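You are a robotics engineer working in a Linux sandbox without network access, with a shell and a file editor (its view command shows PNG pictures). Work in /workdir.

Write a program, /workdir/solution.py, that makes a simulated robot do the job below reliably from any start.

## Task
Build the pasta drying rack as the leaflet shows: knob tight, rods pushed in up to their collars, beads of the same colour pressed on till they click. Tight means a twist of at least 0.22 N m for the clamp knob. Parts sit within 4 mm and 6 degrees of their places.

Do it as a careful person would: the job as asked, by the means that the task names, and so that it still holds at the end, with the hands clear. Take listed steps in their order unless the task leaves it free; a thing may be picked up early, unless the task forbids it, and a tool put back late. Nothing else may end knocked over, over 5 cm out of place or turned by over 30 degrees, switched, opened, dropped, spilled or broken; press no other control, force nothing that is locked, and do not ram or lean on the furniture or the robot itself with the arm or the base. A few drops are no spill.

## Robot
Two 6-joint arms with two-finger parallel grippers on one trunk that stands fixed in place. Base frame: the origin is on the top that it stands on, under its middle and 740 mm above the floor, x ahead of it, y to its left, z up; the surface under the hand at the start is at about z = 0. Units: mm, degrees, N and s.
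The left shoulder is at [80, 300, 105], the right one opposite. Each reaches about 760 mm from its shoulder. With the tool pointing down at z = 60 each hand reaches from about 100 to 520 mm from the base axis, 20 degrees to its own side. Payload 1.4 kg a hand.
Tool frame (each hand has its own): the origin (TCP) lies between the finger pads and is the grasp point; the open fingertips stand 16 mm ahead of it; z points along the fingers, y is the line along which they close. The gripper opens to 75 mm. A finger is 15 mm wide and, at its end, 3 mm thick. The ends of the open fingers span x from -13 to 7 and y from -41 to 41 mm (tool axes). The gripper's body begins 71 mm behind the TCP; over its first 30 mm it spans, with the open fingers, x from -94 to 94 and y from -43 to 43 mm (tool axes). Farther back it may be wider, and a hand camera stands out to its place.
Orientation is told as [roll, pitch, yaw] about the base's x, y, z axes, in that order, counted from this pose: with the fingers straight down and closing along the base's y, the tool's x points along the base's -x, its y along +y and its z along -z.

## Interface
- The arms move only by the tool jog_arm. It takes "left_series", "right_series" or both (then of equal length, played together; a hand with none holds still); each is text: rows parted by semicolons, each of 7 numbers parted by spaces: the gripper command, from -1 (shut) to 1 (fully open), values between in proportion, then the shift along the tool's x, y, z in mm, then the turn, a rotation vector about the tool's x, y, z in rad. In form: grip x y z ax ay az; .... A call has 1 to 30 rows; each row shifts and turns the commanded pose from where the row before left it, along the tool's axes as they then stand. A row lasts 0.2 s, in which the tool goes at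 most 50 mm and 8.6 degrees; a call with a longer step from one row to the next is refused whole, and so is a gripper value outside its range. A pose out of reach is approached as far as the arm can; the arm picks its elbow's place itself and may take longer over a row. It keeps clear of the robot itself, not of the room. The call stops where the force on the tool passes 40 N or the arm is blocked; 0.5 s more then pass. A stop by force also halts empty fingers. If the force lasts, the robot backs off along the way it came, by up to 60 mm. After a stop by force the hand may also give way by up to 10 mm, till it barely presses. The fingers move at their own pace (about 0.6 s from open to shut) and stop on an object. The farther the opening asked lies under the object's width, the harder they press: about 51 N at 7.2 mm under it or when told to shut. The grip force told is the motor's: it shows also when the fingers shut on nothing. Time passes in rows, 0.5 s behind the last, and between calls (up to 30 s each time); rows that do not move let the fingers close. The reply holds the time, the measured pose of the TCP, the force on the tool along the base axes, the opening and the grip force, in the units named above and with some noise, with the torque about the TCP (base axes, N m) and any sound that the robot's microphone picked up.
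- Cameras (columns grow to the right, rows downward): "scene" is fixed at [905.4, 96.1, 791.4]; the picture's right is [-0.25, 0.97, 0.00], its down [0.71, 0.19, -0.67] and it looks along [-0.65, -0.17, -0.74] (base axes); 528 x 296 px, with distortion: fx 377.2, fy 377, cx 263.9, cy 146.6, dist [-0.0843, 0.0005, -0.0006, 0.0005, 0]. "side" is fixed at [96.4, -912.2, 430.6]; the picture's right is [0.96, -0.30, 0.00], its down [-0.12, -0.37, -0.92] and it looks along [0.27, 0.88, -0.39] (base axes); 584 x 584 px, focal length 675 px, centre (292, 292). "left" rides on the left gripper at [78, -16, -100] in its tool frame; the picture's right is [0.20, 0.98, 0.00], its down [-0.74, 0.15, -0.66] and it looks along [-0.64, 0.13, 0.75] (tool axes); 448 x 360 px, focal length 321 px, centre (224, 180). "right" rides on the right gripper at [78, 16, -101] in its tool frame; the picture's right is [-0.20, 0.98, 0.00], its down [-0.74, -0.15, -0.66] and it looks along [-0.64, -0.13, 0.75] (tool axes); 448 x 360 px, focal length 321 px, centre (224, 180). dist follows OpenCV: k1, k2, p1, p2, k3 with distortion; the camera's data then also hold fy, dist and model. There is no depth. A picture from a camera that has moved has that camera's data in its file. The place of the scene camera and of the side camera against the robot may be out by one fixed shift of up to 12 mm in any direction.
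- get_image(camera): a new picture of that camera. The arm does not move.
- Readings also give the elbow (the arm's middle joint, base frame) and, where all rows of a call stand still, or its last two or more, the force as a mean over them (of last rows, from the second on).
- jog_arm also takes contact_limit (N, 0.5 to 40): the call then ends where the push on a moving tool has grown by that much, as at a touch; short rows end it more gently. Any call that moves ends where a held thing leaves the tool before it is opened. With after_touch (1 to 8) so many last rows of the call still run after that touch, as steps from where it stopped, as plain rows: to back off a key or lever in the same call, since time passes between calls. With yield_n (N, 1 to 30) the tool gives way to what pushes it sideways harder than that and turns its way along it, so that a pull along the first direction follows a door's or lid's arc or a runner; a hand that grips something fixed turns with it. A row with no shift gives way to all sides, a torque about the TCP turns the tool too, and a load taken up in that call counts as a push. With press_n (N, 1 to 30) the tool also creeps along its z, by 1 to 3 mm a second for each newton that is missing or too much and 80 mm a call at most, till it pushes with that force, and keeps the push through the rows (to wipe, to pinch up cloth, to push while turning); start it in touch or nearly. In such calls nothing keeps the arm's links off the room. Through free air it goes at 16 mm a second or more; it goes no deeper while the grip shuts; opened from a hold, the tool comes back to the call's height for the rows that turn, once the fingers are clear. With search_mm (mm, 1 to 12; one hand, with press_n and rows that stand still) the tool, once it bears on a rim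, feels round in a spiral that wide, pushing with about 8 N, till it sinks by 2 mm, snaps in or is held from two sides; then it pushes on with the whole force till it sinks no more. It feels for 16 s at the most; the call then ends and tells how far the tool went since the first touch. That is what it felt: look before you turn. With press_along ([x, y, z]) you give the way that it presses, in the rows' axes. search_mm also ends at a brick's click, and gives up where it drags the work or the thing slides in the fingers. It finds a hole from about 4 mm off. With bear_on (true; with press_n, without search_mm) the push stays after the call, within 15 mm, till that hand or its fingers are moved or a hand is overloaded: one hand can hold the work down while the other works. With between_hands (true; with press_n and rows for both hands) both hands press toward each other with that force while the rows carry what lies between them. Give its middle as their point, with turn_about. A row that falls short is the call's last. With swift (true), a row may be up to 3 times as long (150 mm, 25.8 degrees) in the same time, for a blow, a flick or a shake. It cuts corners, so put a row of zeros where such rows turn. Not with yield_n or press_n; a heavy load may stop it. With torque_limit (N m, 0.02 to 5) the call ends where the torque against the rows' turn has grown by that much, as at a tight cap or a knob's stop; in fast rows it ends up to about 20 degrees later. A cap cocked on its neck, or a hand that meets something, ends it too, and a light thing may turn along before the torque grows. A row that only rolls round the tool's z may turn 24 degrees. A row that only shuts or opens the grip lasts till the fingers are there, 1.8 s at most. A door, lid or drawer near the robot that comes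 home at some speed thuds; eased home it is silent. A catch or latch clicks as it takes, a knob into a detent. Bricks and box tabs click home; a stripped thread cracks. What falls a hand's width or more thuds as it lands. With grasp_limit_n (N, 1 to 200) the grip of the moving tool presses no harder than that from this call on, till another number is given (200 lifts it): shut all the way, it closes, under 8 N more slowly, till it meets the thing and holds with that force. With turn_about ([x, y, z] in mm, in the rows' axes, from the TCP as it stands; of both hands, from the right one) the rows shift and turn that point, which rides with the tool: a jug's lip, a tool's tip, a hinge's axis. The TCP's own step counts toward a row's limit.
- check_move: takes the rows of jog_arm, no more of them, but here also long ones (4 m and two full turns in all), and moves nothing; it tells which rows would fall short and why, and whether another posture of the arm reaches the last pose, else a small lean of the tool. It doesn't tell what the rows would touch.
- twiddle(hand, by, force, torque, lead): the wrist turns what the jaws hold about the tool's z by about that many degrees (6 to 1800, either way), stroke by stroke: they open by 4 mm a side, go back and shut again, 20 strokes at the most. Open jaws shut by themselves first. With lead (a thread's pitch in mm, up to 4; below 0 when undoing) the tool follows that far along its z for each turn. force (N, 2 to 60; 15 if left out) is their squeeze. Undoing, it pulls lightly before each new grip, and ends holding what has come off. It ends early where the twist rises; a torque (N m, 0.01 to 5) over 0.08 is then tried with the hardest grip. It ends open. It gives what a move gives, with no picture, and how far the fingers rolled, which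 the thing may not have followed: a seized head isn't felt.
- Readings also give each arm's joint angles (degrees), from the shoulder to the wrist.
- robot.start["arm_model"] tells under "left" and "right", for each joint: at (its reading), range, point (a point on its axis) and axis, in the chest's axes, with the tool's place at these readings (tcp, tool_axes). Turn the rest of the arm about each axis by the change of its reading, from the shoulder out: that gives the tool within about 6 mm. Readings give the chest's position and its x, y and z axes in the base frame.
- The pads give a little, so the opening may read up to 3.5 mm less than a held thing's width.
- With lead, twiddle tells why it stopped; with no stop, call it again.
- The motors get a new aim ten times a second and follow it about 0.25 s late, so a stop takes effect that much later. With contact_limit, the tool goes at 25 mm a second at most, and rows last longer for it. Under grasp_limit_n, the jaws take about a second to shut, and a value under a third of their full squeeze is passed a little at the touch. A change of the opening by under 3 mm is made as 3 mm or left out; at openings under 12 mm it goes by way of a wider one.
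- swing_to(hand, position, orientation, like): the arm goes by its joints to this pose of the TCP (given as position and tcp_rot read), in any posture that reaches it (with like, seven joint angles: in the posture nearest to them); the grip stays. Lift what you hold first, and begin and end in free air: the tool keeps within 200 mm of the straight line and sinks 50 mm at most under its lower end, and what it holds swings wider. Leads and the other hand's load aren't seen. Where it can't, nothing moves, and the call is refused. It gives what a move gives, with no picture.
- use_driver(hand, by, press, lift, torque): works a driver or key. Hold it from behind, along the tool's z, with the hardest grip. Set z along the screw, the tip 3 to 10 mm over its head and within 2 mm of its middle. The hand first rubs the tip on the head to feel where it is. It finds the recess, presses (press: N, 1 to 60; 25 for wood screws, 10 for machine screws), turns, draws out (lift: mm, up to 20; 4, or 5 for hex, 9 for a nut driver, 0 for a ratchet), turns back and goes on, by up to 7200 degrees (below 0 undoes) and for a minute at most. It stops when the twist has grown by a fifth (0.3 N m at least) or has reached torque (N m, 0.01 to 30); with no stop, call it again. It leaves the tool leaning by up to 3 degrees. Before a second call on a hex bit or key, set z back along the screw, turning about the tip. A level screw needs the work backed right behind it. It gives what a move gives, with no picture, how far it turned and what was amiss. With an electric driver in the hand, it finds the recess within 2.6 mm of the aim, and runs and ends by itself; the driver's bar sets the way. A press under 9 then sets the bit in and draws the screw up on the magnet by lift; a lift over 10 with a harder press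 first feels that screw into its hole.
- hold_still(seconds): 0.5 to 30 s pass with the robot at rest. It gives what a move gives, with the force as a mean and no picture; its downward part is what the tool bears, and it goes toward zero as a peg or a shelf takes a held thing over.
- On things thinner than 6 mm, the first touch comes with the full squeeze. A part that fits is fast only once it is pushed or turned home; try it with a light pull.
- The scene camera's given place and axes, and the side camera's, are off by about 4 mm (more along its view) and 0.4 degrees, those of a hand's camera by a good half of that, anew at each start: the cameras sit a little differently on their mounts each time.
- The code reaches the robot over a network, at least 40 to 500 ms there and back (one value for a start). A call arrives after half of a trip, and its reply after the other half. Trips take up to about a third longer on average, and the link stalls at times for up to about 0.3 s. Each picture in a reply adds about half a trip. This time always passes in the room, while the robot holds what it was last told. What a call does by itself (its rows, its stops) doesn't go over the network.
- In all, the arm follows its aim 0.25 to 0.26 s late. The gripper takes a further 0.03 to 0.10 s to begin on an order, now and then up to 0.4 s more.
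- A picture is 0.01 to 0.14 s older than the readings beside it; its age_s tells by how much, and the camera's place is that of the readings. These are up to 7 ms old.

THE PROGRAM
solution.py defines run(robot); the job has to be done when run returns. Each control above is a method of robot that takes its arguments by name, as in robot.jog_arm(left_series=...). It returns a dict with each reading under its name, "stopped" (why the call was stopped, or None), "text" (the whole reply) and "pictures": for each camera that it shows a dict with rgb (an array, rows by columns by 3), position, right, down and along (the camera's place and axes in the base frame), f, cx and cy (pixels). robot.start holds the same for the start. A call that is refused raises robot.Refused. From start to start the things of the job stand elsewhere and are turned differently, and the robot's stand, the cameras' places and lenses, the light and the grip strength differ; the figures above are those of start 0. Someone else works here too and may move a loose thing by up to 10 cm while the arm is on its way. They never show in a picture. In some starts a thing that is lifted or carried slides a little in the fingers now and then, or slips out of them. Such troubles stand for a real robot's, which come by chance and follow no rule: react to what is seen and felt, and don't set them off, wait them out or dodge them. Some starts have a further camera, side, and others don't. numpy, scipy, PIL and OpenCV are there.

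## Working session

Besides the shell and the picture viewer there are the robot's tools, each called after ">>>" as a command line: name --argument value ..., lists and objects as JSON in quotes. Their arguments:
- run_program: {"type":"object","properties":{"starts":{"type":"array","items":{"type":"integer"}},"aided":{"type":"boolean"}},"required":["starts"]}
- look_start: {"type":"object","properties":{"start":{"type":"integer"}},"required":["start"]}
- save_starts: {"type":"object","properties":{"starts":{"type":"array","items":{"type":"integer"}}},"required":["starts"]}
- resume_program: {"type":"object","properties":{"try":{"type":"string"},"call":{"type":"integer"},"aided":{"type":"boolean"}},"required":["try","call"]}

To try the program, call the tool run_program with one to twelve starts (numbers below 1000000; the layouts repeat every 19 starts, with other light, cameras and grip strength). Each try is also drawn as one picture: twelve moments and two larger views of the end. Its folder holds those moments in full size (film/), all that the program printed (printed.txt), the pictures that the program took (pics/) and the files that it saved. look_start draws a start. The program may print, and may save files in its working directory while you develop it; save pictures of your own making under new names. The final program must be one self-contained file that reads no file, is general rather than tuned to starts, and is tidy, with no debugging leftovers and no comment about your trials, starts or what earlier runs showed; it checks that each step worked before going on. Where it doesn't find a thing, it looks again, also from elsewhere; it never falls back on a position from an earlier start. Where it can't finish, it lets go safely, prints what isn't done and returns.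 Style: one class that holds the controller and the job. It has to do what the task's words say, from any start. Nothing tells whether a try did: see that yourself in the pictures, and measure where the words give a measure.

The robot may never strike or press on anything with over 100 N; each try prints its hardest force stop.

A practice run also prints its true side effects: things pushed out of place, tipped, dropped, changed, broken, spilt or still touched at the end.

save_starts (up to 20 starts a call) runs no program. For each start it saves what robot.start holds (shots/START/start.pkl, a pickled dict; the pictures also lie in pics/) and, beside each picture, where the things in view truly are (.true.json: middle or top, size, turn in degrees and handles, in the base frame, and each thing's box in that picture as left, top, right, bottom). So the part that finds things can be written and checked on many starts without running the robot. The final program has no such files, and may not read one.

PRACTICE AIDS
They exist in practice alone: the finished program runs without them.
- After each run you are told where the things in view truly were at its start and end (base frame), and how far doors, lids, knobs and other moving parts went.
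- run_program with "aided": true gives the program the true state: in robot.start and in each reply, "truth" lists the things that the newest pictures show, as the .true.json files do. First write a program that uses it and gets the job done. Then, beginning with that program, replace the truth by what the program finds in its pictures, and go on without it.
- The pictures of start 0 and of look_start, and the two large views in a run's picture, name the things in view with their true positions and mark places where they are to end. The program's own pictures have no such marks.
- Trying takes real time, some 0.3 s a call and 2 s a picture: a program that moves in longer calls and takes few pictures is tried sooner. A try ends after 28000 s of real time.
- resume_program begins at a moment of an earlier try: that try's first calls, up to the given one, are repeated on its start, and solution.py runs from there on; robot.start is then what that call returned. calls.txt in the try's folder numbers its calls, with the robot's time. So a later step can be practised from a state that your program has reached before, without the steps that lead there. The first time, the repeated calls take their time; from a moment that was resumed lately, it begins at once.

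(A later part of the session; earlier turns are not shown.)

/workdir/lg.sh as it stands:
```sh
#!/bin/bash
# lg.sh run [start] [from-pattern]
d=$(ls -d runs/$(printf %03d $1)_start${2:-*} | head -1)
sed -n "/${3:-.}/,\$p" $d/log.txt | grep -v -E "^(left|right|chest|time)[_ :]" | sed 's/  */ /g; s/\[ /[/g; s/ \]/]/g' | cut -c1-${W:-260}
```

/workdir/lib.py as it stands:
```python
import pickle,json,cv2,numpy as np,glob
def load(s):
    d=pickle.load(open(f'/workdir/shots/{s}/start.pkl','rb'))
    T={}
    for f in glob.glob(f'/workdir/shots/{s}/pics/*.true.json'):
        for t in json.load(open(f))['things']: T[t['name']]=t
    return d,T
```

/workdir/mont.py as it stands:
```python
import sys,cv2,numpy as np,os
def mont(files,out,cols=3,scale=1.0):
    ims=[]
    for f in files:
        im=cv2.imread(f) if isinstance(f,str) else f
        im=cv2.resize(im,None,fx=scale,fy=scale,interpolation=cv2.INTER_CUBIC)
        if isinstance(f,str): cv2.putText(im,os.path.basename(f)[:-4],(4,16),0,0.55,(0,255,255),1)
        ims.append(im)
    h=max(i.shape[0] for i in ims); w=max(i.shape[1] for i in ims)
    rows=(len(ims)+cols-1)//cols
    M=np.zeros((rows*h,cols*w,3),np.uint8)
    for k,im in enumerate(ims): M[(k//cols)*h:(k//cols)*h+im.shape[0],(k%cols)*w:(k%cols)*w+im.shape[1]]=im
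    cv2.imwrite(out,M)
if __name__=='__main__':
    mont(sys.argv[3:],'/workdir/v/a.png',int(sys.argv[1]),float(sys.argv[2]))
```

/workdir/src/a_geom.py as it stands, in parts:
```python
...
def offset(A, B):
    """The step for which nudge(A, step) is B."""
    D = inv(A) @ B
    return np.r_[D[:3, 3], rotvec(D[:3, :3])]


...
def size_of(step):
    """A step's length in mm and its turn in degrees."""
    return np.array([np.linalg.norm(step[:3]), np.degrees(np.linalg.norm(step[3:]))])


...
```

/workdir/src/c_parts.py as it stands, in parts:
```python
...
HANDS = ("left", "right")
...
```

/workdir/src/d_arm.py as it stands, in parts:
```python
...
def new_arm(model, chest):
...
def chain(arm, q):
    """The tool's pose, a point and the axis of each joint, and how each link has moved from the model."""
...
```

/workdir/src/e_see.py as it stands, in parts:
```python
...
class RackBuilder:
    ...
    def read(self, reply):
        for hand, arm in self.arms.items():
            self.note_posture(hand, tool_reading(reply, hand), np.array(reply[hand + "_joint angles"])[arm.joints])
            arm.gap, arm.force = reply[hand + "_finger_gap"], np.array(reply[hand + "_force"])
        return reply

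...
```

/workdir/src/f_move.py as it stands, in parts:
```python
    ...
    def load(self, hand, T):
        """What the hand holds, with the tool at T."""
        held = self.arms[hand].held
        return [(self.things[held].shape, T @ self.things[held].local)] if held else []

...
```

```bash
cd /workdir && W=210 ./lg.sh 37 106 | sed -n '940,966p;1026,1043p;1132,1147p' | cut -c1-210; python3 - <<'E'
import pickle,glob
L=pickle.load(open(glob.glob('/workdir/runs/037_start106/log.pkl')[0],'rb'))
for n,k,kw,r in L['calls']:
    if n in (500,501,502,537): print(n,r['left_joint angles'],r['right_joint angles']); 
    if n==502: print(kw); print(r['text'][:900])
E
```

```text
#497 t992 PIC left
 base True m0.82 n155 d[-0.5 -0.5 0.] [-0.8 -0. -0.2] -> [369.4 -92.7 -0.3] y5.1 t0.7
 post True m0.75 n61 d[-0.3 0.4 0.1] [-0.2 -0.3 -0.1] -> [369.6 -92.9 7.3] y4.4 t0.7
 beam True m0.83 n43 d[-0. 0.3 -0.2] [-0.4 -0. -0.2] -> [370.2 -93.4 150.5] y4.8 t0.5
 green rod True m0.98 n28 d[-0.1 0. -0.] [-0.1 0. 0.3] -> [411.9 -90.5 150.5] y4.8 t1.4
 green bead True m0.73 n31 d[0.2 0.1 0.1] [-0.2 -0. -0.] -> [401.1 30.7 153.9] y5.2 t1.5
 ADV green bead 10 True aside [0. 0. 0.] from [-0.7 16.1 1.] to [-0.6 2.8 0.5]
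#498 t995 l 2r d[1.4 -2.7 0.] at[402. 31.8 163.4] dq[0.6 0. 0.4 -2.7 -1.6 0.3] F[4.5 -0.7 3.2] M[0.08, 0.01, -0.06] g19.6 
#498 t995 r 2r d[0.2 0.4 -0.5] at[418.8 -168.4 147.7] dq[0.6 0.1 -0.9 -0.1 -2.4 0.] F[2.7 -2. 0.3] M[-0.15, 0.01, -0.03] g8.6 
#499 t996 l 4r d[0.2 -0.7 -0.2] at[402.2 31.1 163.3] dq[1.1 -0.3 0.5 -6.5 -4.5 0.2] F[-2.2 6.6 -2.] M[0.08, -0.05, 0.01] g19.6 
#499 t996 r 3r d[0.4 0.5 -0.3] at[419.1 -167.9 147.4] dq[1.4 0.1 -0.9 -0.9 -5.9 0.1] F[-0.4 -5.9 -0.2] M[-0.05, -0.07, -0.04] g8.6 
#500 t998 l 4r d[0.1 -0.6 -0.2] at[402.3 30.6 163.1] dq[2. 0.1 -0.4 -10. -7.2 0.1] F[-6. 13.7 -4.] M[0.04, -0.07, -0.03] g19.6 
#500 t998 r 3r d[-0.3 2.5 0.3] at[418.9 -165.4 147.7] dq[2.7 -0.1 -0.8 -1.8 -9.4 -0.] F[0.3 -9.9 -0.1] M[0.0, -0.06, 0.02] g8.6 
#501 t999 l 3r d[0.3 -1.5 0.2] at[402.6 29. 163.2] dq[2.6 0.2 -0.5 -12.6 -9.3 -0.] F[1.4 11.5 2.4] M[0.19, 0.04, 0.02] g19.6 
#501 t999 r 3r d[0.5 0.5 0.5] at[419.4 -164.9 148.2] dq[3.1 -0.1 -1. -2.2 -12. -0.4] F[2.1 -11.5 -1.] M[-0.01, -0.02, -0.05] g8.6 
#502 t1002 l 4r d[-3. 9.2 -0.5] at[399.7 38.3 162.7] dq[0. 0. 0. 0. 0. 0.] F[0.8 1.2 1.1] M[-0.01, 0.04, 0.04] g19.6 stops so far: 1 | stopped in row 4 (left hand): the arm was blocked; the commanded pose is no
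#502 t1002 r 3r d[0.6 -3.6 -1.4] at[420. -168.5 146.8] dq[0. 0. 0. 0. 0. 0.] F[0.6 -1.9 1.6] M[-0.12, 0.11, 0.02] g8.6 stops so far: 1 | stopped in row 4 (left hand): the arm was blocked; the commanded pose is 
#503 t1003 l 3r d[2. -6.6 0.5] at[401.7 31.7 163.2] dq[-0.2 -0.3 0.6 0. 0.9 -0.1] F[0.6 0.5 1.4] M[0.09, 0.04, 0.0] g19.6 stops so far: 1
#503 t1003 r 2r d[-0.8 -0.1 0.3] at[419.2 -168.6 147.] dq[-0.2 -0.1 -0.6 0.6 -0.3 -0.2] F[-0.5 -0.7 -2.1] M[-0.1, -0.03, -0.02] g8.6 stops so far: 1
!!! FAIL the green bead did not click
=== RECOVER
 TRUTH 
#504 t1004 l 1r d[0.5 -2.4 -0.6] at[402.2 29.3 162.6] dq[-0.2 0.4 -0.6 1. 0.8 0.] F[2.1 -0.4 1.1] M[0.05, 0.0, -0.01] g19.6 stops so far: 1
#504 t1004 r 1r d[0.4 -1. 0.] at[419.6 -169.6 147.] dq[-0.2 0. -0.4 0.2 -0.2 -0.1] F[1.3 -1.3 -0.3] M[-0.01, -0.07, 0.06] g8.6 stops so far: 1
#505 t1006 l 4r d[0.7 1.4 -0.5] at[402.9 30.7 162.] dq[-0.7 -0.1 -0. 1.5 1.1 -0.5] F[4.7 -2.2 3.8] M[0.05, 0.03, 0.02] g19.6 stops so far: 1
#506 t1008 l 4r d[0.8 1.3 -0.8] at[403.7 32. 161.3] dq[-0.4 -0.5 0.5 1. 1.9 -0.4] F[2. -1.4 1.1] M[0.1, 0.02, 0.02] g19.6 stops so far: 1
#507 t1009 l 5r d[0.6 0.6 -1.3] at[404.3 32.6 159.9] dq[-0.6 -0.4 0.2 1.3 1.5 -0.5] F[0.5 -1.8 1.2] M[0.2, 0.04, 0.03] g19.6 stops so far: 1
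 beam True m0.78 n43 d[0. 0. -0.] [-0.1 -0. 0.] -> [368.8 -92.6 150.7] y4.1 t0.4
 green rod True m0.98 n27 d[-0.4 0. -0.1] [-0. -0. 0.3] -> [410.8 -90.3 150.3] y4.1 t1.6
 green bead True m0.72 n31 d[0.2 0. 0.1] [-0.1 -0. -0.] -> [401.8 29.6 154.8] y3.9 t0.8
 ADV green bead 10 True aside [0. 0. 0.] from [0.5 10.6 0.2] to [-0.6 1.3 1.6]
#533 t1056 l 3r d[0.7 -1.1 0.4] at[402.2 32.4 164.7] dq[0.5 0.1 -0.8 -0.8 -0.7 -0.1] F[-2.2 3.6 -1.2] M[0.08, 0.01, 0.01] g19.6 stops so far: 1
#533 t1056 r 2r d[0.7 0.3 -0.9] at[417.2 -167.7 146.8] dq[0.7 0.1 -0.2 0.3 -1.4 -0.2] F[0.9 -3.2 0.2] M[0.08, -0.02, 0.02] g8.6 stops so far: 1
#534 t1058 l 4r d[0.3 -1.3 -0.3] at[402.5 31.2 164.4] dq[1.3 0.1 -0.9 -4.5 -3.7 -0.5] F[-4.3 9.2 -2.9] M[0.09, -0.12, -0.01] g19.6 stops so far: 1
#534 t1058 r 4r d[-0.1 1.5 0.1] at[417.1 -166.2 146.8] dq[1.5 0.4 -0.6 -0.3 -5.3 -0.8] F[0.6 -7.7 0.] M[0.1, -0.03, -0.06] g8.6 stops so far: 1
#535 t1060 l 4r d[0.3 -2. 0.5] at[402.8 29.2 164.9] dq[2. 0.2 -1.2 -7.9 -6.1 -0.5] F[1.8 7.6 1.2] M[0.24, 0.01, 0.0] g19.6 stops so far: 1
#535 t1060 r 3r d[-0.3 1. -0.1] at[416.8 -165.2 146.8] dq[2.3 0.1 -0.4 -1.6 -8.3 -0.7] F[-1.2 -8.6 -1.7] M[-0.04, -0.05, -0.08] g8.6 stops so far: 1
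#536 t1061 l 4r d[0.5 -1.6 0.7] at[403.3 27.6 165.5] dq[2.7 0. -0.8 -10.9 -8. -0.4] F[4.8 8. 4.8] M[0.32, 0.03, 0.08] g19.6 stops so far: 1
#536 t1061 r 2r d[0.2 0.6 0.4] at[416.9 -164.7 147.2] dq[3. -0. -0.6 -2.2 -10.9 -0.9] F[1.5 -12.1 -1.3] M[0.05, -0.03, -0.01] g8.6 stops so far: 1
#537 t1064 l 5r d[-1. 5.6 -1.7] at[402.3 33.2 163.8] dq[0. 0. 0. 0. 0. 0.] F[-0.2 0.3 -0.7] M[0.08, 0.05, 0.11] g19.6 heard: snap | stops so far: 2 | stopped in row 5 (left hand): the arm was blocked; the comma
#537 t1064 r 3r d[0.9 -2.3 -0.9] at[417.8 -166.9 146.4] dq[0. 0. 0. 0. 0. 0.] F[0.8 -2.1 1.2] M[0.1, 0.03, -0.02] g8.6 heard: snap | stops so far: 2 | stopped in row 5 (left hand): the arm was blocked; the comm
#538 t1065 l 2r d[0.5 0.4 -0.4] at[402.7 33.7 163.4] dq[0. -0.2 -0.5 1.9 1.2 -0.3] F[-2.1 0.6 -3.] M[0.22, -0.03, 0.23] g19.6 stops so far: 2
#538 t1065 r 1r d[-0. -0.8 0.1] at[417.8 -167.7 146.5] dq[-0.2 -0.3 -0. 1. 0.9 -0.6] F[-0.3 1. 0.8] M[-0.15, -0.01, -0.11] g8.6 stops so far: 2
#539 t1066 l 1r d[0.3 0.2 0.] at[403. 33.9 163.4] dq[-0.3 -0.2 -0.4 1.6 1.2 -0.3] F[-1.3 -1.4 -2.2] M[0.24, -0.01, 0.18] g19.6 stops so far: 2
#540 t1067 l 1r d[-0. 0. 0.1] at[403. 33.9 163.5] dq[-0.3 -0.2 -0.3 1.5 1.2 -0.3] F[-1.4 -0.5 -0.7] M[0.03, 0.01, 0.0] g39.6 stops so far: 2
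 yellow rod True m0.89 n31 d[-0.3 -0. -0.1] [-0.1 -0. 0.3] -> [328.9 -98.1 150.7] y4.8 t1.3
 yellow bead True m0.73 n30 d[-0.2 -0.3 0.1] [0.1 0. 0.] -> [317.9 23.2 154.4] y4.9 t1.6
 ADV yellow bead 10 True aside [0. 0. 0.] from [0.4 13.7 0.1] to [-0.9 2.9 1.]
#579 t1130 l 3r d[0.5 -1. -0.] at[318.4 23.5 166.9] dq[0.7 0.4 -0.2 -2.2 -0.4 0.5] F[-2. 5.7 -2.6] M[-0.01, 0.02, 0.06] g19.6 stops so far: 2
#579 t1130 r 2r d[0.1 0.5 -0.4] at[335.7 -176.6 148.5] dq[0.4 0.3 0.3 -1.4 -1.7 -0.1] F[-0.3 -2.7 0.8] M[-0.02, -0.01, 0.02] g8.6 stops so far: 2
#580 t1131 l 3r d[1. -1.6 0.4] at[319.4 21.9 167.3] dq[1.4 0.7 -0.6 -6.2 -2.9 0.1] F[2. 4.3 3.7] M[0.21, 0.0, 0.04] g19.6 stops so far: 2
#580 t1131 r 3r d[0.7 0.4 0.2] at[336.4 -176.1 148.7] dq[1. 0.4 -0.3 -2.7 -5. -0.1] F[-1.3 -7.2 -0.8] M[-0.02, -0.04, 0.09] g8.6 stops so far: 2
#581 t1132 l 4r d[0.5 -1. -0.3] at[319.9 21. 166.9] dq[2. 0.7 -0.9 -11.1 -5.3 0.] F[-0.8 10.4 1.6] M[0.14, 0.02, -0.01] g19.6 stops so far: 2
#581 t1132 r 4r d[0.2 0.9 0.1] at[336.6 -175.2 148.8] dq[2.2 0.4 -0.5 -4.3 -8.4 -0.3] F[-1.5 -10.3 -2.7] M[-0.03, -0.11, -0.05] g8.6 stops so far: 2
#582 t1134 l 3r d[0.5 -0.9 0.] at[320.5 20.1 167.] dq[2.2 0.6 -1.1 -14.3 -6.9 0.1] F[-0.2 12.5 1.1] M[0.19, 0.0, 0.02] g19.6 stops so far: 2
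#582 t1134 r 3r d[0.6 0.8 0.2] at[337.2 -174.4 149.] dq[2.8 0.4 -0.8 -5.4 -11.1 -0.7] F[0.2 -13.6 -0.6] M[-0.03, -0.02, -0.06] g8.6 stops so far: 2
#583 t1136 l 5r d[-1.7 3.7 0.6] at[318.7 23.8 167.5] dq[0. 0. 0. 0. 0. 0.] F[0.7 0.2 -1.] M[0.08, 0.07, 0.05] g19.6 heard: snap | stops so far: 3 | stopped in row 5 (left hand): the arm was blocked; the command
#583 t1136 r 3r d[-0.9 -2.5 -0.3] at[336.3 -176.9 148.7] dq[0. 0. 0. 0. 0. 0.] F[-0.1 -1.7 -0.7] M[0.07, 0.0, -0.04] g8.8 heard: snap | stops so far: 3 | stopped in row 5 (left hand): the arm was blocked; the c
#584 t1138 l 3r d[0. -0.1 -0.2] at[318.8 23.7 167.3] dq[0. 0.5 -0.1 1.6 0.7 -0.3] F[-0.4 -0.5 0.5] M[0.11, -0.01, 0.04] g19.6 stops so far: 3
#584 t1138 r 1r d[-0.2 0.1 -0.2] at[336.1 -176.9 148.5] dq[-0.2 0.3 0.1 0.4 0.7 -0.5] F[-1.3 0.6 1.] M[-0.08, 0.0, -0.04] g8.6 stops so far: 3
#585 t1139 l 1r d[0.2 0.5 -0.3] at[319. 24.2 167.] dq[-0.1 0.2 0.2 1.1 1.2 0.3] F[-3.5 3.8 -1.9] M[0.01, -0.03, -0.07] g19.6 stops so far: 3
500 [37.9, 30.3, 0.0, 55.3, 76.6, 74.5, -44.8] [14.5, 8.4, 0.0, 91.1, 60.8, 59.3, -78.4]
501 [38.0, 30.4, 0.0, 55.1, 76.5, 74.3, -44.7] [14.6, 8.4, 0.0, 91.1, 60.7, 59.2, -78.5]
502 [37.8, 30.4, 0.0, 55.2, 78.3, 76.4, -44.8] [14.5, 8.4, 0.0, 91.1, 60.8, 60.6, -78.7]
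{'left_series': '-1.00000 -5.05665 -0.07363 1.88263 0.00025 -0.01676 0.00689;-1.00000 -5.02478 -0.03841 1.96713 0.00025 -0.01676 0.00689;-1.00000 -2.22792 0.92089 -0.19361 -0.00026 -0.01197 0.00848;-1.00000 -4.31351 -0.02060 0.99827 0.00115 -0.01645 0.00896', 'right_series': '-1.00000 -5.95002 1.22439 4.77601 -0.00802 -0.02725 -0.00784;-1.00000 -2.93544 -0.66497 -0.55056 0.00064 -0.01113 -0.00465;-1.00000 -3.87712 -0.08728 0.89706 -0.00217 -0.01472 -0.00610;-1.00000 0.00000 0.00000 0.00000 0.00000 0.00000 0.00000'}
time: 1001.6
left_position: [394.8, 29.3, 169.7]
left_tcp_rot: [2.1, -20.9, -84.8]
left_force: [0.8, 1.2, 1.1]
left_moment: [-0.01, 0.04, 0.04]
left_finger_gap: 19.6
left_finger_force: 52.1
left_joint angles: [37.8, 30.4, 0.0, 55.2, 78.3, 76.4, -44.8]
left_elbow: [181.0, 206.0, 333.0]
right_position: [419.4, -161.5, 156.0]
right_tcp_rot: [-16.3, -31.3, 103.0]
right_force: [0.6, -1.9, 1.6]
right_moment: [-0.12, 0.11, 0.02]
right_finger_gap: 8.6
right_finger_force: 52.0
right_joint angles: [14.5, 8.4, 0.0, 91.1, 60.8, 60.6, -78.7]
right_elbow: [116.9, -285.0, 366.0]
left joints allow a turn about the tool's z of: [70.0, -170.0]
right joints allow a turn about the tool's z of: [210.0, -30.0]
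chest position: [-0.1, -0.0, 105.0]
chest axes: [[1.0, 0.0, 0.0001], [0.0, 1.0, 0.0], [-0.0001, 0.0, 1.0]]
stops so far: 1
stopped in row 4 (left hand): the arm was blocked; the commanded pose is now th
537 [37.6, 30.4, 0.0, 55.0, 77.3, 74.3, -45.9] [14.6, 7.6, 0.0, 92.2, 59.9, 60.1, -77.6]
```

```bash
cd /workdir && cat > t54.py <<'E'
import glob,re,sys
for d in sorted(glob.glob('runs/03[567]_*')):
    L=open(d+'/log.txt').read().split('\n'); o=[]; k=0
    for i,l in enumerate(L[:-1]):
        m=re.match(r'#(\d+) t\d+ l ',l)
        if m and L[i+1].startswith('#%s '%m[1]) and 'g19' in l or m and L[i+1].startswith('#%s '%m[1]) and 'g20' in l:
            k=k+1 if prev==int(m[1])-1 else 1; prev=int(m[1])
            dq=lambda s:[float(x) for x in re.search(r'dq\[(.*?)\]',s)[1].split()]
            ev='S'*('snap' in l)+'B'*('blocked' in l)+'R'*('out of reach' in l)
            if ev:
                a=dq(l); b=dq(L[i+1])
                if 'B' in ev: a=dq(L[i-2]); b=dq(L[i-1])
                o.append('%s%d l%.0f,%.0f,%.0f r%.0f,%.0f,%.0f'%(ev,k,a[0],a[3],a[4],b[0],b[3],b[4]))
        elif m: prev=-5
    print(d[5:],' | '.join(o))
E
python3 t54.py
```

```text
035_start21 
035_start25 
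035_start26 
035_start30 
035_start35 
035_start39 S5 l5,-5,-15 r3,-12,-12 | S5 l4,-10,-15 r2,-12,-12 | S4 l2,-8,-12 r1,-14,-7 | S6 l3,-14,-16 r1,-21,-8
035_start57 
035_start60 
036_start76 S5 l4,-11,-14 r4,-8,-14 | S5 l4,-9,-13 r4,-6,-13 | S5 l3,-13,-13 r3,-10,-13 | S5 l2,-17,-11 r2,-11,-12
036_start78 S6 l4,-11,-15 r3,-10,-15 | S6 l3,-16,-14 r3,-11,-15 | S5 l2,-19,-9 r2,-13,-11 | S5 l1,-20,-8 r1,-17,-8
036_start79 S6 l3,-16,-15 r3,-15,-14 | S6 l2,-15,-15 r3,-16,-13 | S5 l1,-19,-10 r2,-17,-8 | S5 l0,-21,-7 r1,-19,-6
036_start83 S5 l5,-5,-16 r4,-12,-11 | S5 l4,-8,-15 r4,-13,-11 | S5 l3,-11,-15 r3,-15,-10 | S5 l3,-12,-14 r2,-17,-8
036_start84 S5 l4,-12,-13 r4,-8,-14 | S6 l4,-18,-13 r4,-7,-17 | S5 l2,-18,-9 r2,-7,-14 | S5 l2,-20,-8 r2,-10,-13
036_start85 S5 l3,-10,-14 r3,-11,-12 | S5 l2,-14,-12 r3,-12,-12 | S5 l2,-18,-10 r2,-15,-9 | S5 l1,-20,-8 r1,-18,-6
036_start90 S5 l5,-10,-14 r4,-7,-14 | S5 l5,-10,-14 r4,-7,-14 | S4 l3,-11,-10 r3,-7,-11 | S5 l3,-15,-12 r3,-12,-11
036_start92 S5 l4,-10,-13 r3,-9,-13 | S5 l3,-15,-12 r3,-10,-13 | B8 l2,-25,-10 r2,-17,-16 | S5 l1,-20,-6 r1,-16,-6
037_start100 S5 l3,-14,-13 r4,-9,-14 | S5 l3,-16,-11 r3,-7,-14 | S6 l2,-23,-10 r3,-10,-16 | S5 l2,-21,-7 r2,-11,-12
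037_start101 S5 l5,-6,-16 r4,-10,-12 | S5 l4,-10,-14 r3,-11,-12 | S5 l4,-10,-14 r3,-14,-11 | S5 l3,-11,-14 r2,-15,-10
037_start102 S5 l5,-8,-16 r4,-10,-11 | S5 l4,-10,-15 r3,-12,-12 | S5 l3,-11,-15 r2,-15,-10 | S5 l3,-13,-14 r2,-16,-9
037_start103 S5 l4,-12,-12 r3,-8,-15 | S5 l3,-16,-12 r3,-7,-15 | S5 l2,-19,-10 r2,-8,-14 | S5 l2,-21,-7 r2,-11,-13
037_start104 S6 l4,-13,-15 r3,-12,-14 | S5 l3,-14,-12 r2,-11,-12 | S5 l2,-18,-10 r1,-14,-10 | S5 l1,-21,-7 r1,-16,-8
037_start105 S5 l3,-13,-13 r4,-9,-13 | S5 l2,-14,-12 r3,-9,-12 | S5 l2,-19,-9 r2,-12,-11 | S5 l1,-21,-6 r2,-14,-10
037_start106 S5 l4,-13,-12 r4,-3,-14 | B5 l3,-13,-9 r3,-2,-12 | SB5 l3,-11,-8 r3,-2,-11 | SB5 l2,-14,-7 r3,-5,-11 | S5 l2,-18,-8 r3,-5,-13
037_start107 S5 l4,-9,-14 r4,-8,-13 | S6 l3,-16,-16 r5,-10,-16 | S5 l2,-18,-11 r3,-10,-13 | S5 l2,-19,-10 r3,-11,-12
037_start108 S5 l4,-10,-14 r4,-10,-14 | S5 l3,-15,-12 r3,-8,-14 | S5 l2,-18,-10 r2,-9,-13 | S6 l2,-22,-11 r2,-15,-13
037_start109 S5 l5,-10,-14 r4,-7,-14 | S5 l4,-12,-13 r4,-8,-14 | S5 l3,-12,-13 r3,-12,-13 | S5 l3,-14,-13 r2,-12,-12
037_start110 S5 l3,-17,-11 r4,-8,-14 | S5 l2,-20,-8 r4,-6,-14 | R4 l1,-17,-4 r3,-10,-11 | S5 l1,-23,-5 r3,-12,-13 | S4 l1,-20,-2 r3,-9,-10
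037_start111 S5 l3,-13,-12 r4,-8,-14 | S5 l2,-15,-11 r3,-9,-14 | S5 l1,-18,-9 r2,-13,-11 | S5 l1,-20,-5 r2,-18,-8
```

```bash
cd /workdir && cat > t55.py <<'E'
from off import *
rows=[]
for d in sorted(glob.glob('runs/03[67]_*')):
    L=pickle.load(open(d+'/log.pkl','rb')); txt=open(d+'/log.txt').read()
    arms={h:new_arm(L['start']['arm_model'][h],np.array(L['start']['chest position'])) for h in HANDS}
    prevdq={}
    for n,k,kw,r in L['calls']:
        if k!='jog_arm' or not('left_series' in kw and 'right_series' in kw): prevdq={}; continue
        o=[]
        for h in HANDS:
            m=re.search(r'\n#%d t\d+ %s .*?dq\[(.*?)\]'%(n,h[0]),txt); dq=np.array([float(x) for x in m[1].split()])
            a=arms[h]; q=np.array(r[h+'_joint angles'])[a.joints]
            S=np.array([[float(x) for x in s.split()] for s in kw[h+'_series'].split(';')])
            lead=size_of(offset(chain(a,q)[0],chain(a,q+dq)[0])); step=np.array([np.linalg.norm(S[:,1:4].sum(0)),np.degrees(np.linalg.norm(S[:,4:].sum(0)))])
            o.append((prevdq.get(h,np.zeros(2)),step,lead,len(S))); prevdq[h]=lead
        if o[0][0][0]+o[0][1][0]>55 and o[0][1][0]<35 or r['stopped']:
            rows.append((d[5:],n,bool(r['stopped']),o[0][3],'L %s + %s = %s'%tuple(x.round() for x in o[0][:3]),'R %s + %s = %s'%tuple(x.round() for x in o[1][:3]),'snap' in str(r.get('heard'))))
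from collections import Counter
print(Counter((r[3],r[2]) for r in rows))
for r in rows:
    if r[2] or r[3]>=5: print(*r)
print()
for r in [r for r in rows if r[3]==4][:25]: print(*r)
E
python3 t55.py
```

```text
Counter({(4, False): 108, (5, False): 67, (6, False): 22, (3, False): 19, (7, False): 6, (5, True): 2, (8, True): 1, (4, True): 1})
036_start76 501 False 5 L [75. 17.] + [18.  4.] = [92. 20.] R [66. 15.] + [17.  4.] = [82. 19.] True
036_start76 590 False 5 L [54. 13.] + [16.  4.] = [69. 17.] R [43. 11.] + [14.  4.] = [55. 15.] False
036_start76 591 False 5 L [69. 17.] + [16.  4.] = [84. 21.] R [55. 15.] + [13.  3.] = [67. 18.] True
036_start76 637 False 5 L [76. 18.] + [16.  4.] = [90. 22.] R [54. 14.] + [14.  4.] = [67. 18.] True
036_start78 513 False 6 L [43. 11.] + [14.  4.] = [56. 14.] R [42. 11.] + [13.  3.] = [54. 14.] False
036_start78 514 False 6 L [56. 14.] + [15.  3.] = [69. 17.] R [54. 14.] + [13.  3.] = [66. 17.] False
036_start78 515 False 6 L [69. 17.] + [15.  4.] = [83. 21.] R [66. 17.] + [11.  3.] = [76. 20.] True
036_start78 559 False 5 L [50. 12.] + [17.  4.] = [67. 16.] R [41. 11.] + [12.  3.] = [52. 14.] False
036_start78 560 False 5 L [67. 16.] + [16.  4.] = [81. 20.] R [52. 14.] + [12.  3.] = [64. 17.] False
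036_start78 561 False 6 L [81. 20.] + [15.  4.] = [94. 23.] R [64. 17.] + [12.  3.] = [75. 21.] True
036_start79 466 False 6 L [52. 13.] + [16.  4.] = [67. 16.] R [50. 13.] + [14.  4.] = [63. 16.] False
036_start79 467 False 6 L [67. 16.] + [16.  4.] = [83. 20.] R [63. 16.] + [14.  3.] = [77. 19.] False
036_start79 468 False 6 L [83. 20.] + [16.  4.] = [97. 24.] R [77. 19.] + [14.  4.] = [90. 23.] True
036_start79 655 False 5 L [63. 15.] + [19.  4.] = [81. 19.] R [61. 14.] + [18.  4.] = [78. 18.] False
036_start79 656 False 5 L [81. 19.] + [20.  5.] = [99. 24.] R [78. 18.] + [17.  4.] = [94. 22.] True
036_start83 548 False 5 L [54. 12.] + [16.  4.] = [70. 15.] R [47. 12.] + [13.  3.] = [59. 15.] False
036_start83 549 False 5 L [70. 15.] + [18.  4.] = [85. 19.] R [59. 15.] + [14.  3.] = [72. 18.] True
036_start83 593 False 5 L [52. 12.] + [17.  4.] = [69. 15.] R [52. 13.] + [15.  4.] = [66. 16.] False
036_start83 594 False 5 L [69. 15.] + [16.  3.] = [83. 19.] R [66. 16.] + [15.  4.] = [80. 20.] True
036_start83 648 False 5 L [68. 17.] + [14.  3.] = [80. 20.] R [64. 16.] + [15.  4.] = [78. 20.] True
036_start83 715 False 5 L [50. 12.] + [15.  4.] = [65. 16.] R [52. 13.] + [16.  4.] = [67. 17.] False
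036_start83 716 False 6 L [65. 16.] + [15.  4.] = [78. 19.] R [67. 17.] + [16.  4.] = [82. 21.] True
036_start84 546 False 5 L [55. 13.] + [17.  4.] = [71. 17.] R [43. 11.] + [13.  3.] = [55. 14.] False
036_start84 547 False 5 L [71. 17.] + [17.  4.] = [87. 20.] R [55. 14.] + [13.  3.] = [66. 18.] False
036_start84 548 False 6 L [87. 20.] + [17.  4.] = [102.  24.] R [66. 18.] + [13.  3.] = [78. 21.] True
036_start84 622 False 5 L [77. 18.] + [19.  4.] = [95. 23.] R [52. 14.] + [12.  3.] = [63. 18.] True
036_start84 697 False 5 L [64. 15.] + [20.  4.] = [84. 20.] R [42. 11.] + [13.  3.] = [54. 15.] False
036_start85 584 False 5 L [68. 17.] + [14.  4.] = [81. 20.] R [57. 15.] + [12.  3.] = [69. 18.] True
036_start85 703 False 5 L [59. 15.] + [18.  4.] = [76. 19.] R [56. 13.] + [16.  4.] = [71. 17.] False
036_start85 704 False 5 L [76. 19.] + [17.  4.] = [92. 23.] R [71. 17.] + [15.  4.] = [86. 21.] True
036_start90 556 False 5 L [64. 13.] + [20.  4.] = [82. 16.] R [50. 11.] + [13.  3.] = [62. 14.] False
036_start90 557 False 6 L [82. 16.] + [20.  4.] = [100.  20.] R [62. 14.] + [15.  4.] = [76. 18.] True
036_start90 732 False 5 L [71. 17.] + [17.  4.] = [86. 21.] R [59. 15.] + [13.  4.] = [71. 19.] True
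036_start92 556 False 5 L [77. 17.] + [17.  4.] = [92. 21.] R [55. 15.] + [11.  3.] = [66. 18.] True
036_start92 939 False 5 L [40.  9.] + [24.  5.] = [63. 14.] R [31.  8.] + [16.  5.] = [46. 12.] False
036_start92 940 False 6 L [63. 14.] + [19.  4.] = [81. 18.] R [46. 12.] + [13.  3.] = [58. 15.] False
036_start92 941 False 6 L [81. 18.] + [18.  4.] = [98. 22.] R [58. 15.] + [12.  3.] = [70. 18.] False
036_start92 942 False 7 L [98. 22.] + [19.  4.] = [116.  26.] R [70. 18.] + [12.  4.] = [81. 22.] False
036_start92 943 False 7 L [116.  26.] + [19.  5.] = [133.  31.] R [81. 22.] + [11.  3.] = [91. 25.] False
036_start92 944 True 8 L [133.  31.] + [19.  4.] = [0. 0.] R [91. 25.] + [12.  3.] = [0. 0.] False
036_start92 998 False 6 L [43.  9.] + [25.  6.] = [68. 15.] R [29.  7.] + [18.  5.] = [46. 11.] False
036_start92 999 False 7 L [68. 15.] + [21.  5.] = [87. 19.] R [46. 11.] + [15.  4.] = [60. 15.] False
036_start92 1000 False 7 L [87. 19.] + [18.  4.] = [103.  23.] R [60. 15.] + [14.  4.] = [73. 19.] True
037_start100 465 False 5 L [73. 17.] + [17.  4.] = [88. 21.] R [64. 15.] + [16.  4.] = [79. 19.] True
037_start100 507 False 5 L [34.  8.] + [23.  5.] = [56. 13.] R [28.  7.] + [15.  4.] = [42. 11.] False
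037_start100 508 False 6 L [56. 13.] + [18.  4.] = [73. 17.] R [42. 11.] + [13.  3.] = [54. 14.] False
037_start100 509 False 6 L [73. 17.] + [17.  4.] = [88. 21.] R [54. 14.] + [13.  3.] = [66. 17.] True
037_start100 551 False 5 L [62. 15.] + [19.  4.] = [80. 19.] R [38. 11.] + [10.  3.] = [48. 14.] False
037_start100 552 False 5 L [80. 19.] + [18.  4.] = [98. 23.] R [48. 14.] + [12.  3.] = [59. 17.] False
037_start100 553 False 5 L [98. 23.] + [19.  4.] = [115.  27.] R [59. 17.] + [12.  3.] = [71. 20.] True
037_start100 598 False 5 L [65. 15.] + [19.  4.] = [83. 19.] R [40. 11.] + [13.  4.] = [51. 15.] False
037_start100 599 False 5 L [83. 19.] + [20.  5.] = [101.  24.] R [51. 15.] + [12.  3.] = [62. 18.] True
037_start101 452 False 5 L [76. 16.] + [18.  4.] = [92. 19.] R [61. 15.] + [14.  3.] = [74. 18.] True
037_start101 494 False 5 L [73. 16.] + [18.  4.] = [89. 19.] R [63. 15.] + [16.  4.] = [78. 19.] True
037_start101 548 False 5 L [63. 15.] + [14.  4.] = [77. 18.] R [65. 16.] + [15.  4.] = [80. 20.] True
037_start102 476 False 5 L [57. 13.] + [18.  4.] = [75. 16.] R [46. 11.] + [15.  4.] = [61. 14.] False
037_start102 477 False 5 L [75. 16.] + [17.  4.] = [90. 19.] R [61. 14.] + [13.  4.] = [73. 18.] True
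037_start102 520 False 5 L [71. 16.] + [16.  4.] = [85. 19.] R [65. 15.] + [16.  4.] = [79. 19.] True
037_start102 619 False 5 L [67. 17.] + [16.  4.] = [81. 20.] R [70. 17.] + [18.  4.] = [87. 21.] True
037_start103 495 False 5 L [51. 12.] + [16.  4.] = [66. 15.] R [47. 12.] + [14.  3.] = [61. 15.] False
037_start103 496 False 5 L [66. 15.] + [16.  4.] = [80. 19.] R [61. 15.] + [15.  4.] = [74. 19.] True
037_start103 550 False 5 L [72. 17.] + [17.  4.] = [87. 21.] R [56. 15.] + [13.  3.] = [68. 18.] True
037_start103 649 False 5 L [38.  9.] + [24.  6.] = [61. 15.] R [28.  8.] + [17.  5.] = [43. 13.] False
037_start103 650 False 5 L [61. 15.] + [21.  4.] = [81. 19.] R [43. 13.] + [12.  3.] = [54. 16.] False
037_start103 651 False 6 L [81. 19.] + [19.  4.] = [98. 23.] R [54. 16.] + [12.  3.] = [65. 18.] True
037_start104 847 False 6 L [43. 11.] + [15.  4.] = [57. 15.] R [42. 11.] + [13.  3.] = [55. 14.] False
037_start104 848 False 6 L [57. 15.] + [13.  3.] = [69. 18.] R [55. 14.] + [13.  3.] = [67. 17.] False
037_start104 849 False 6 L [69. 18.] + [14.  3.] = [81. 21.] R [67. 17.] + [13.  3.] = [79. 21.] True
037_start104 902 False 5 L [52. 13.] + [17.  4.] = [68. 17.] R [45. 12.] + [13.  4.] = [57. 15.] False
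037_start104 903 False 5 L [68. 17.] + [16.  4.] = [82. 20.] R [57. 15.] + [11.  3.] = [68. 18.] True
037_start104 958 False 5 L [73. 18.] + [17.  4.] = [89. 22.] R [63. 16.] + [15.  4.] = [76. 20.] True
037_start104 1001 False 5 L [62. 15.] + [19.  4.] = [80. 19.] R [52. 13.] + [15.  4.] = [67. 16.] False
037_start104 1002 False 5 L [80. 19.] + [19.  5.] = [97. 23.] R [67. 16.] + [16.  4.] = [81. 20.] True
037_start105 462 False 5 L [66. 16.] + [15.  4.] = [80. 20.] R [60. 14.] + [13.  3.] = [72. 17.] True
037_start105 505 False 5 L [51. 13.] + [15.  4.] = [66. 16.] R [43. 11.] + [14.  4.] = [57. 14.] False
037_start105 506 False 6 L [66. 16.] + [16.  4.] = [80. 20.] R [57. 14.] + [14.  4.] = [70. 18.] True
037_start105 603 False 5 L [64. 15.] + [19.  4.] = [82. 19.] R [47. 12.] + [14.  4.] = [60. 15.] False
037_start105 604 False 5 L [82. 19.] + [18.  4.] = [98. 23.] R [60. 15.] + [13.  3.] = [73. 19.] True
037_start106 502 True 4 L [72. 17.] + [17.  4.] = [0. 0.] R [59. 14.] + [14.  3.] = [0. 0.] False
037_start106 537 True 5 L [66. 15.] + [16.  4.] = [0. 0.] R [53. 13.] + [14.  3.] = [0. 0.] True
037_start106 583 True 5 L [74. 17.] + [18.  4.] = [0. 0.] R [55. 14.] + [12.  3.] = [0. 0.] True
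037_start107 530 False 5 L [84. 21.] + [16.  4.] = [98. 24.] R [76. 18.] + [14.  3.] = [89. 21.] True
037_start107 618 False 5 L [80. 19.] + [19.  5.] = [97. 23.] R [55. 14.] + [11.  3.] = [66. 17.] True
037_start108 521 False 5 L [72. 17.] + [17.  4.] = [88. 21.] R [56. 14.] + [13.  3.] = [68. 18.] True
037_start108 571 False 5 L [75. 18.] + [18.  4.] = [92. 22.] R [51. 14.] + [13.  3.] = [63. 18.] True
037_start108 624 False 5 L [62. 14.] + [18.  4.] = [78. 18.] R [44. 12.] + [13.  3.] = [56. 15.] False
037_start108 625 False 5 L [78. 18.] + [17.  4.] = [94. 22.] R [56. 15.] + [14.  4.] = [69. 19.] False
037_start108 626 False 6 L [94. 22.] + [18.  4.] = [110.  26.] R [69. 19.] + [14.  3.] = [82. 22.] True
037_start109 558 False 5 L [59. 13.] + [17.  4.] = [76. 16.] R [47. 12.] + [13.  3.] = [60. 15.] False
037_start109 559 False 5 L [76. 16.] + [18.  4.] = [91. 20.] R [60. 15.] + [15.  4.] = [73. 18.] True
037_start109 622 False 5 L [65. 16.] + [15.  4.] = [79. 19.] R [64. 16.] + [14.  4.] = [77. 20.] True
037_start109 676 False 5 L [68. 17.] + [16.  4.] = [83. 20.] R [59. 16.] + [16.  4.] = [73. 19.] True
037_start111 496 False 5 L [63. 16.] + [16.  4.] = [77. 19.] R [59. 15.] + [12.  3.] = [70. 18.] True
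037_start111 550 False 5 L [71. 17.] + [16.  4.] = [86. 21.] R [57. 15.] + [11.  3.] = [67. 18.] True
037_start111 592 False 5 L [59. 14.] + [19.  4.] = [78. 18.] R [46. 12.] + [13.  3.] = [58. 15.] False
037_start111 593 False 5 L [78. 18.] + [18.  4.] = [94. 22.] R [58. 15.] + [12.  3.] = [69. 18.] True
037_start111 676 False 6 L [37.  9.] + [26.  6.] = [63. 14.] R [36.  8.] + [21.  5.] = [57. 13.] False
037_start111 677 False 7 L [63. 14.] + [21.  5.] = [83. 19.] R [57. 13.] + [16.  4.] = [71. 17.] False
037_start111 678 False 7 L [83. 19.] + [19.  4.] = [99. 22.] R [71. 17.] + [15.  4.] = [85. 20.] True

036_start76 499 False 4 L [36.  8.] + [24.  5.] = [58. 13.] R [32.  8.] + [22.  5.] = [52. 12.] False
036_start76 500 False 4 L [58. 13.] + [18.  4.] = [75. 17.] R [52. 12.] + [16.  4.] = [66. 15.] False
036_start76 547 False 4 L [64. 15.] + [15.  4.] = [77. 19.] R [54. 13.] + [12.  3.] = [64. 16.] True
036_start76 635 False 4 L [36.  9.] + [24.  5.] = [59. 14.] R [27.  8.] + [15.  4.] = [42. 11.] False
036_start76 636 False 4 L [59. 14.] + [18.  4.] = [76. 18.] R [42. 11.] + [13.  3.] = [54. 14.] False
036_start78 602 False 4 L [40.  9.] + [25.  6.] = [64. 15.] R [28.  8.] + [18.  5.] = [46. 13.] False
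036_start78 604 False 4 L [79. 19.] + [18.  4.] = [96. 22.] R [57. 16.] + [13.  3.] = [69. 19.] True
036_start78 654 False 4 L [42. 10.] + [25.  6.] = [65. 16.] R [33.  9.] + [19.  5.] = [52. 13.] False
036_start79 535 False 4 L [59. 16.] + [14.  4.] = [72. 19.] R [65. 17.] + [13.  3.] = [77. 20.] False
036_start79 536 False 4 L [72. 19.] + [13.  3.] = [84. 23.] R [77. 20.] + [14.  4.] = [90. 23.] True
036_start79 590 False 4 L [38. 10.] + [23.  6.] = [60. 15.] R [36.  8.] + [21.  5.] = [56. 13.] False
036_start79 591 False 4 L [60. 15.] + [17.  4.] = [76. 19.] R [56. 13.] + [16.  4.] = [70. 17.] False
036_start79 592 False 4 L [76. 19.] + [18.  4.] = [93. 23.] R [70. 17.] + [16.  4.] = [85. 21.] True
036_start79 654 False 4 L [39. 10.] + [25.  6.] = [63. 15.] R [39.  9.] + [23.  5.] = [61. 14.] False
036_start83 547 False 4 L [33.  7.] + [23.  5.] = [54. 12.] R [30.  8.] + [19.  5.] = [47. 12.] False
036_start83 647 False 4 L [54. 13.] + [15.  4.] = [68. 17.] R [50. 13.] + [15.  4.] = [64. 16.] False
036_start84 504 False 4 L [67. 16.] + [16.  4.] = [82. 19.] R [63. 15.] + [14.  3.] = [76. 19.] True
036_start84 545 False 4 L [34.  8.] + [21.  5.] = [55. 13.] R [27.  7.] + [16.  4.] = [43. 11.] False
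036_start84 620 False 4 L [40. 10.] + [22.  5.] = [61. 15.] R [26.  7.] + [16.  4.] = [40. 11.] False
036_start84 621 False 4 L [61. 15.] + [17.  4.] = [77. 18.] R [40. 11.] + [12.  3.] = [52. 14.] False
036_start84 696 False 4 L [41. 10.] + [24.  5.] = [64. 15.] R [28.  8.] + [16.  4.] = [42. 11.] False
036_start84 698 False 4 L [84. 20.] + [20.  5.] = [102.  24.] R [54. 15.] + [13.  4.] = [65. 18.] True
036_start85 540 False 4 L [46. 12.] + [15.  3.] = [60. 15.] R [44. 12.] + [13.  3.] = [57. 15.] False
036_start85 541 False 4 L [60. 15.] + [14.  4.] = [72. 19.] R [57. 15.] + [13.  3.] = [70. 18.] True
036_start85 583 False 4 L [53. 13.] + [16.  4.] = [68. 17.] R [46. 12.] + [12.  3.] = [57. 15.] False
```

```bash
cd /workdir && W=170 ./lg.sh 37 111 | grep -B34 -A22 'does not show' | cut -c1-170
```

```text
 red bead True m0.50 n29 d[0.1 -0.5 -0.1] [-0.3 -0. -0.1] -> [175.7 66.6 154.5] y-1.4 t1.0
#632 t1276 l 4r d[0.3 -6.7 0.3] at[175.8 66.9 173.3] dq[-0.2 0.3 -0.7 0.6 0.1 -0.4] F[-0.2 0.3 -0.7] M[-0.02, 0.01, -0.01] g19.8 
#633 t1277 l 2r d[0.2 -2.5 -1.] at[176. 64.4 172.3] dq[-0.5 0.4 -0.3 0.5 -0.2 -0.7] F[0.4 0.3 0.5] M[0.01, 0.06, 0.03] g19.8 
#634 t1279 l 7r d[-0.9 -6.7 -1.] at[175.1 57.7 171.3] dq[-0.2 0.5 -1.1 -0.3 -0.6 -0.4] F[0.5 3.4 -1.] M[-0.03, -0.02, 0.02] g19.8 
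 ADV red bead 10 False aside [0. 0. 0.] from [-0. 14.6 0.4] to [-1.1 8.5 -0.4]
#635 t1281 l 5r d[2.7 12.1 -1.4] at[177.8 69.8 170.] dq[-0.5 -0.6 -0.1 0.4 -0.4 -0.8] F[1.1 -1.4 1.4] M[0.01, 0.0, 0.04] g19.8 
#636 t1281 PIC right
 base True m0.99 n68 d[0.3 -0.4 -0.1] [-0.4 0. 0.2] -> [260.9 -77.5 -0.3] y-0.6 t1.1
 post True m0.90 n82 d[-0.1 0.1 -0.] [-0. -0. -0.8] -> [260.9 -77.6 7.7] y-0.8 t1.1
 beam True m0.66 n81 d[0.2 0. -0.4] [0. 0.2 0.1] -> [260.6 -74.9 150.3] y-1.1 t0.8
 red rod True m0.82 n80 d[-0.2 -0. -0.3] [-0.2 0. 0.2] -> [172.3 -75.2 151.8] y-1.2 t0.9
#637 t1281 PIC left
 base True m0.83 n147 d[-1.2 0.5 0.1] [0.4 0. 0.3] -> [260.4 -77.3 -0.3] y-0.5 t0.9
 beam True m0.69 n50 d[0.1 -0.3 0.8] [0.1 -0.1 0.3] -> [260.2 -75.4 150.5] y-0.8 t0.5
 red rod True m0.72 n59 d[0.4 0. -0.1] [-0.1 0. 0.] -> [172.2 -75.2 151.8] y-1.3 t0.9
 red bead True m0.57 n27 d[-0.2 2.9 4.7] [-1.6 0.1 0.1] -> [177.6 63.4 151.7] y-1.3 t1.3
#638 t1284 l 3r d[-2.2 -3.3 2.5] at[175.1 66.9 172.4] dq[-0.5 0.2 -0.7 0.7 -0.7 -0.6] F[0.7 -1. 0.1] M[-0.02, 0.0, -0.02] g19.8 
#639 t1285 l 2r d[0.6 -2.6 -0.8] at[175.8 64.2 171.6] dq[-0.8 0. -0.5 0.5 -0.7 -0.9] F[2.5 -1.9 1.6] M[0.05, -0.01, 0.01] g19.8 
#640 t1286 l 3r d[0.1 -2.3 0.6] at[175.8 61.9 172.3] dq[-0.4 0.3 -0.7 0.7 -0.2 -0.4] F[-0.3 4.4 -3.4] M[-0.05, 0.0, -0.06] g19.8 
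#642 t1299 l 58r d[-0.8 -4.4 1.1] at[175. 57.5 173.3] dq[-0.6 0.1 -0.3 -0.7 -0.5 -0.7] F[0. -0.3 0.8] M[0.06, 0.0, -0.01] g19.8 
 RUB red bead 1.5 from [-0.8 12.3 0.6] to [-1.9 8.7 3.6]
#643 t1301 l 5r d[-1.3 -1.1 1.1] at[173.7 56.4 174.5] dq[-0.4 0.3 -0.8 -0.3 -0.8 -0.4] F[-0.6 3.3 -2.] M[-0.06, 0.03, -0.04] g19.8 
 ADV red bead 10 False aside [-1.9 0. 3.6] from [-1.9 8.7 3.6] to [-3.1 8.3 4.]
#644 t1303 l 5r d[0.9 12.9 -1.] at[174.6 69.3 173.4] dq[-0.8 -0.6 0.1 0.1 -0.8 -1.] F[1.1 -1.5 1.6] M[0.01, 0.0, 0.02] g19.8 
#645 t1303 PIC right
 base True m0.98 n68 d[-0.4 -0.4 -0.1] [-0.3 0.2 0.1] -> [260.1 -77.5 -0.2] y-0.4 t1.0
 post True m0.91 n79 d[-0. 0.7 -0.1] [-0.1 0.1 -0.2] -> [260.2 -77.1 7.7] y-0.7 t1.0
 beam True m0.66 n87 d[0.2 0.2 -0.4] [-0. 0.2 0.4] -> [260.3 -74.5 150.4] y-0.6 t0.7
 red rod True m0.81 n80 d[-0.3 -0.1 -0.4] [-0.2 0. 0.3] -> [173. -76.2 151.8] y-1.4 t0.6
#646 t1303 PIC left
 base True m0.80 n148 d[-0.3 -0.1 0.1] [0.3 0.2 -0.1] -> [260.1 -77. -0.2] y-0.5 t0.9
 beam True m0.74 n62 d[0.2 -0.2 0.9] [0. -0. 0.1] -> [260.2 -75.1 150.7] y-0.4 t0.5
 red rod True m0.72 n70 d[-0. -0.1 0.1] [0.1 0. 0.1] -> [172.9 -76.2 151.9] y-1.4 t0.6
 red bead False m0.60 n27 d[-0.3 3.1 5.] [-1.4 0.1 0.] -> [174. 63.1 155.3] y-1.3 t1.0
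!!! FAIL the red bead does not show in the fingers
=== RECOVER
 TRUTH 
#647 t1307 l 1r d[0.1 0.4 0.2] at[173.9 70.2 173.7] dq[-0.8 -0.2 -0.3 0.5 -0.8 -0.8] F[0. -0.9 0.5] M[0.03, -0.03, -0.04] g19.8 
#647 t1307 r 1r d[1.1 -1.1 -0.3] at[171.8 -156.1 151.7] dq[0.8 0.3 0.2 -0.9 0.7 0.6] F[0.5 0.2 0.1] M[-0.01, 0.04, 0.02] g9.0 
#648 t1309 l 5r d[0.1 9.7 0.5] at[174. 79.9 174.2] dq[-0.8 -0.3 -0.1 0.6 -0.6 -1.] F[0.8 -0.3 0.2] M[-0.01, 0.0, 0.02] g19.8 
#649 t1310 l 5r d[-0.1 10.5 0.3] at[174. 90.5 174.5] dq[-0.9 -0.1 -0.3 0.8 -0.8 -1.] F[0. -0.5 0.3] M[0.02, -0.05, 0.02] g19.8 
#650 t1311 r 1r d[1.1 -0.9 0.9] at[173. -157. 152.6] dq[0.7 0. 0.7 -0.8 0.7 0.5] F[-1.2 0.7 1.6] M[-0.03, -0.02, -0.01] g9.0 
#651 t1312 r 1r d[0. 0.1 -0.1] at[173. -156.9 152.5] dq[0.6 0. 0.6 -0.8 0.7 0.5] F[-0.1 -0.2 1.2] M[-0.02, 0.02, 0.0] g39.0 
#652 t1314 r 7r d[-12.4 -23.9 35.7] at[160.6 -180.8 188.2] dq[0.9 -0.1 0.2 -0.4 0.8 1.] F[2.1 -0.3 1.7] M[-0.01, 0.02, 0.03] g39.0 
#653 t1319 r 19r d[86.9 -159.4 23.1] at[247.5 -340.2 211.2] dq[0.3 -0.2 0.2 -0.1 0.5 0.7] F[-0.7 -0.9 0.6] M[0.05, -0.01, 0.07] g39.0 
#654 t1321 l 5r d[-5. -6.2 -7.8] at[169. 84.6 166.7] dq[-0.2 -0.3 -0.2 0.3 0.3 -0.1] F[0.4 0.8 -1.3] M[-0.05, 0.02, 0.0] g19.8 
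#655 t1323 r 1r d[0. 0. 0.] at[247.4 -340.8 211.2] dq[0.4 -0.2 0.2 -0.1 0.4 0.6] F[0. 0.4 -0.4] M[0.03, -0.03, 0.02] g39.0 
#656 t1328 r 19r d[-87.9 155.9 -13.8] at[159.6 -184.9 197.4] dq[1.4 -0.4 1. -0.3 0.9 1.3] F[0.6 -1.6 1.] M[0.05, 0.01, 0.05] g39.0 
#657 t1328 PIC right
 base True m0.52 n60 d[1.3 -0. 0.2] [-0. -0.4 0.1] -> [260.6 -76.8 -0.] y-0.4 t0.1
 post True m0.71 n82 d[1.7 -4.6 -0.7] [-0.6 -0.6 0.2] -> [261.3 -79. 8.] y-0.3 t0.4
 beam True m0.62 n222 d[0.8 1.6 -4.5] [-0.6 0.6 -0.1] -> [261.1 -77.7 150.] y0.0 t0.3
 red rod True m0.75 n222 d[0. 2.2 -0.7] [0. -0.1 -0.8] -> [173. -79. 149.4] y-0.8 t0.4
 red bead True m0.59 n91 d[-2.4 0.9 -3.4] [-1.7 0.3 0.3] -> [172.4 77.1 148.4] y-0.5 t9.7
#658 t1335 r 7r d[6.7 11.7 -36.9] at[164.1 -169.9 162.4] dq[0.6 0.3 0.7 -0.9 0.6 0.4] F[1. -1.7 1.3] M[-0.08, 0.09, 0.06] g39.0 
#659 t1335 PIC right
 base True m0.89 n100 d[-1.5 -1.3 -1.9] [-0.8 0.5 0.] -> [261.7 -78.4 -0.2] y-0.3 t0.6
```

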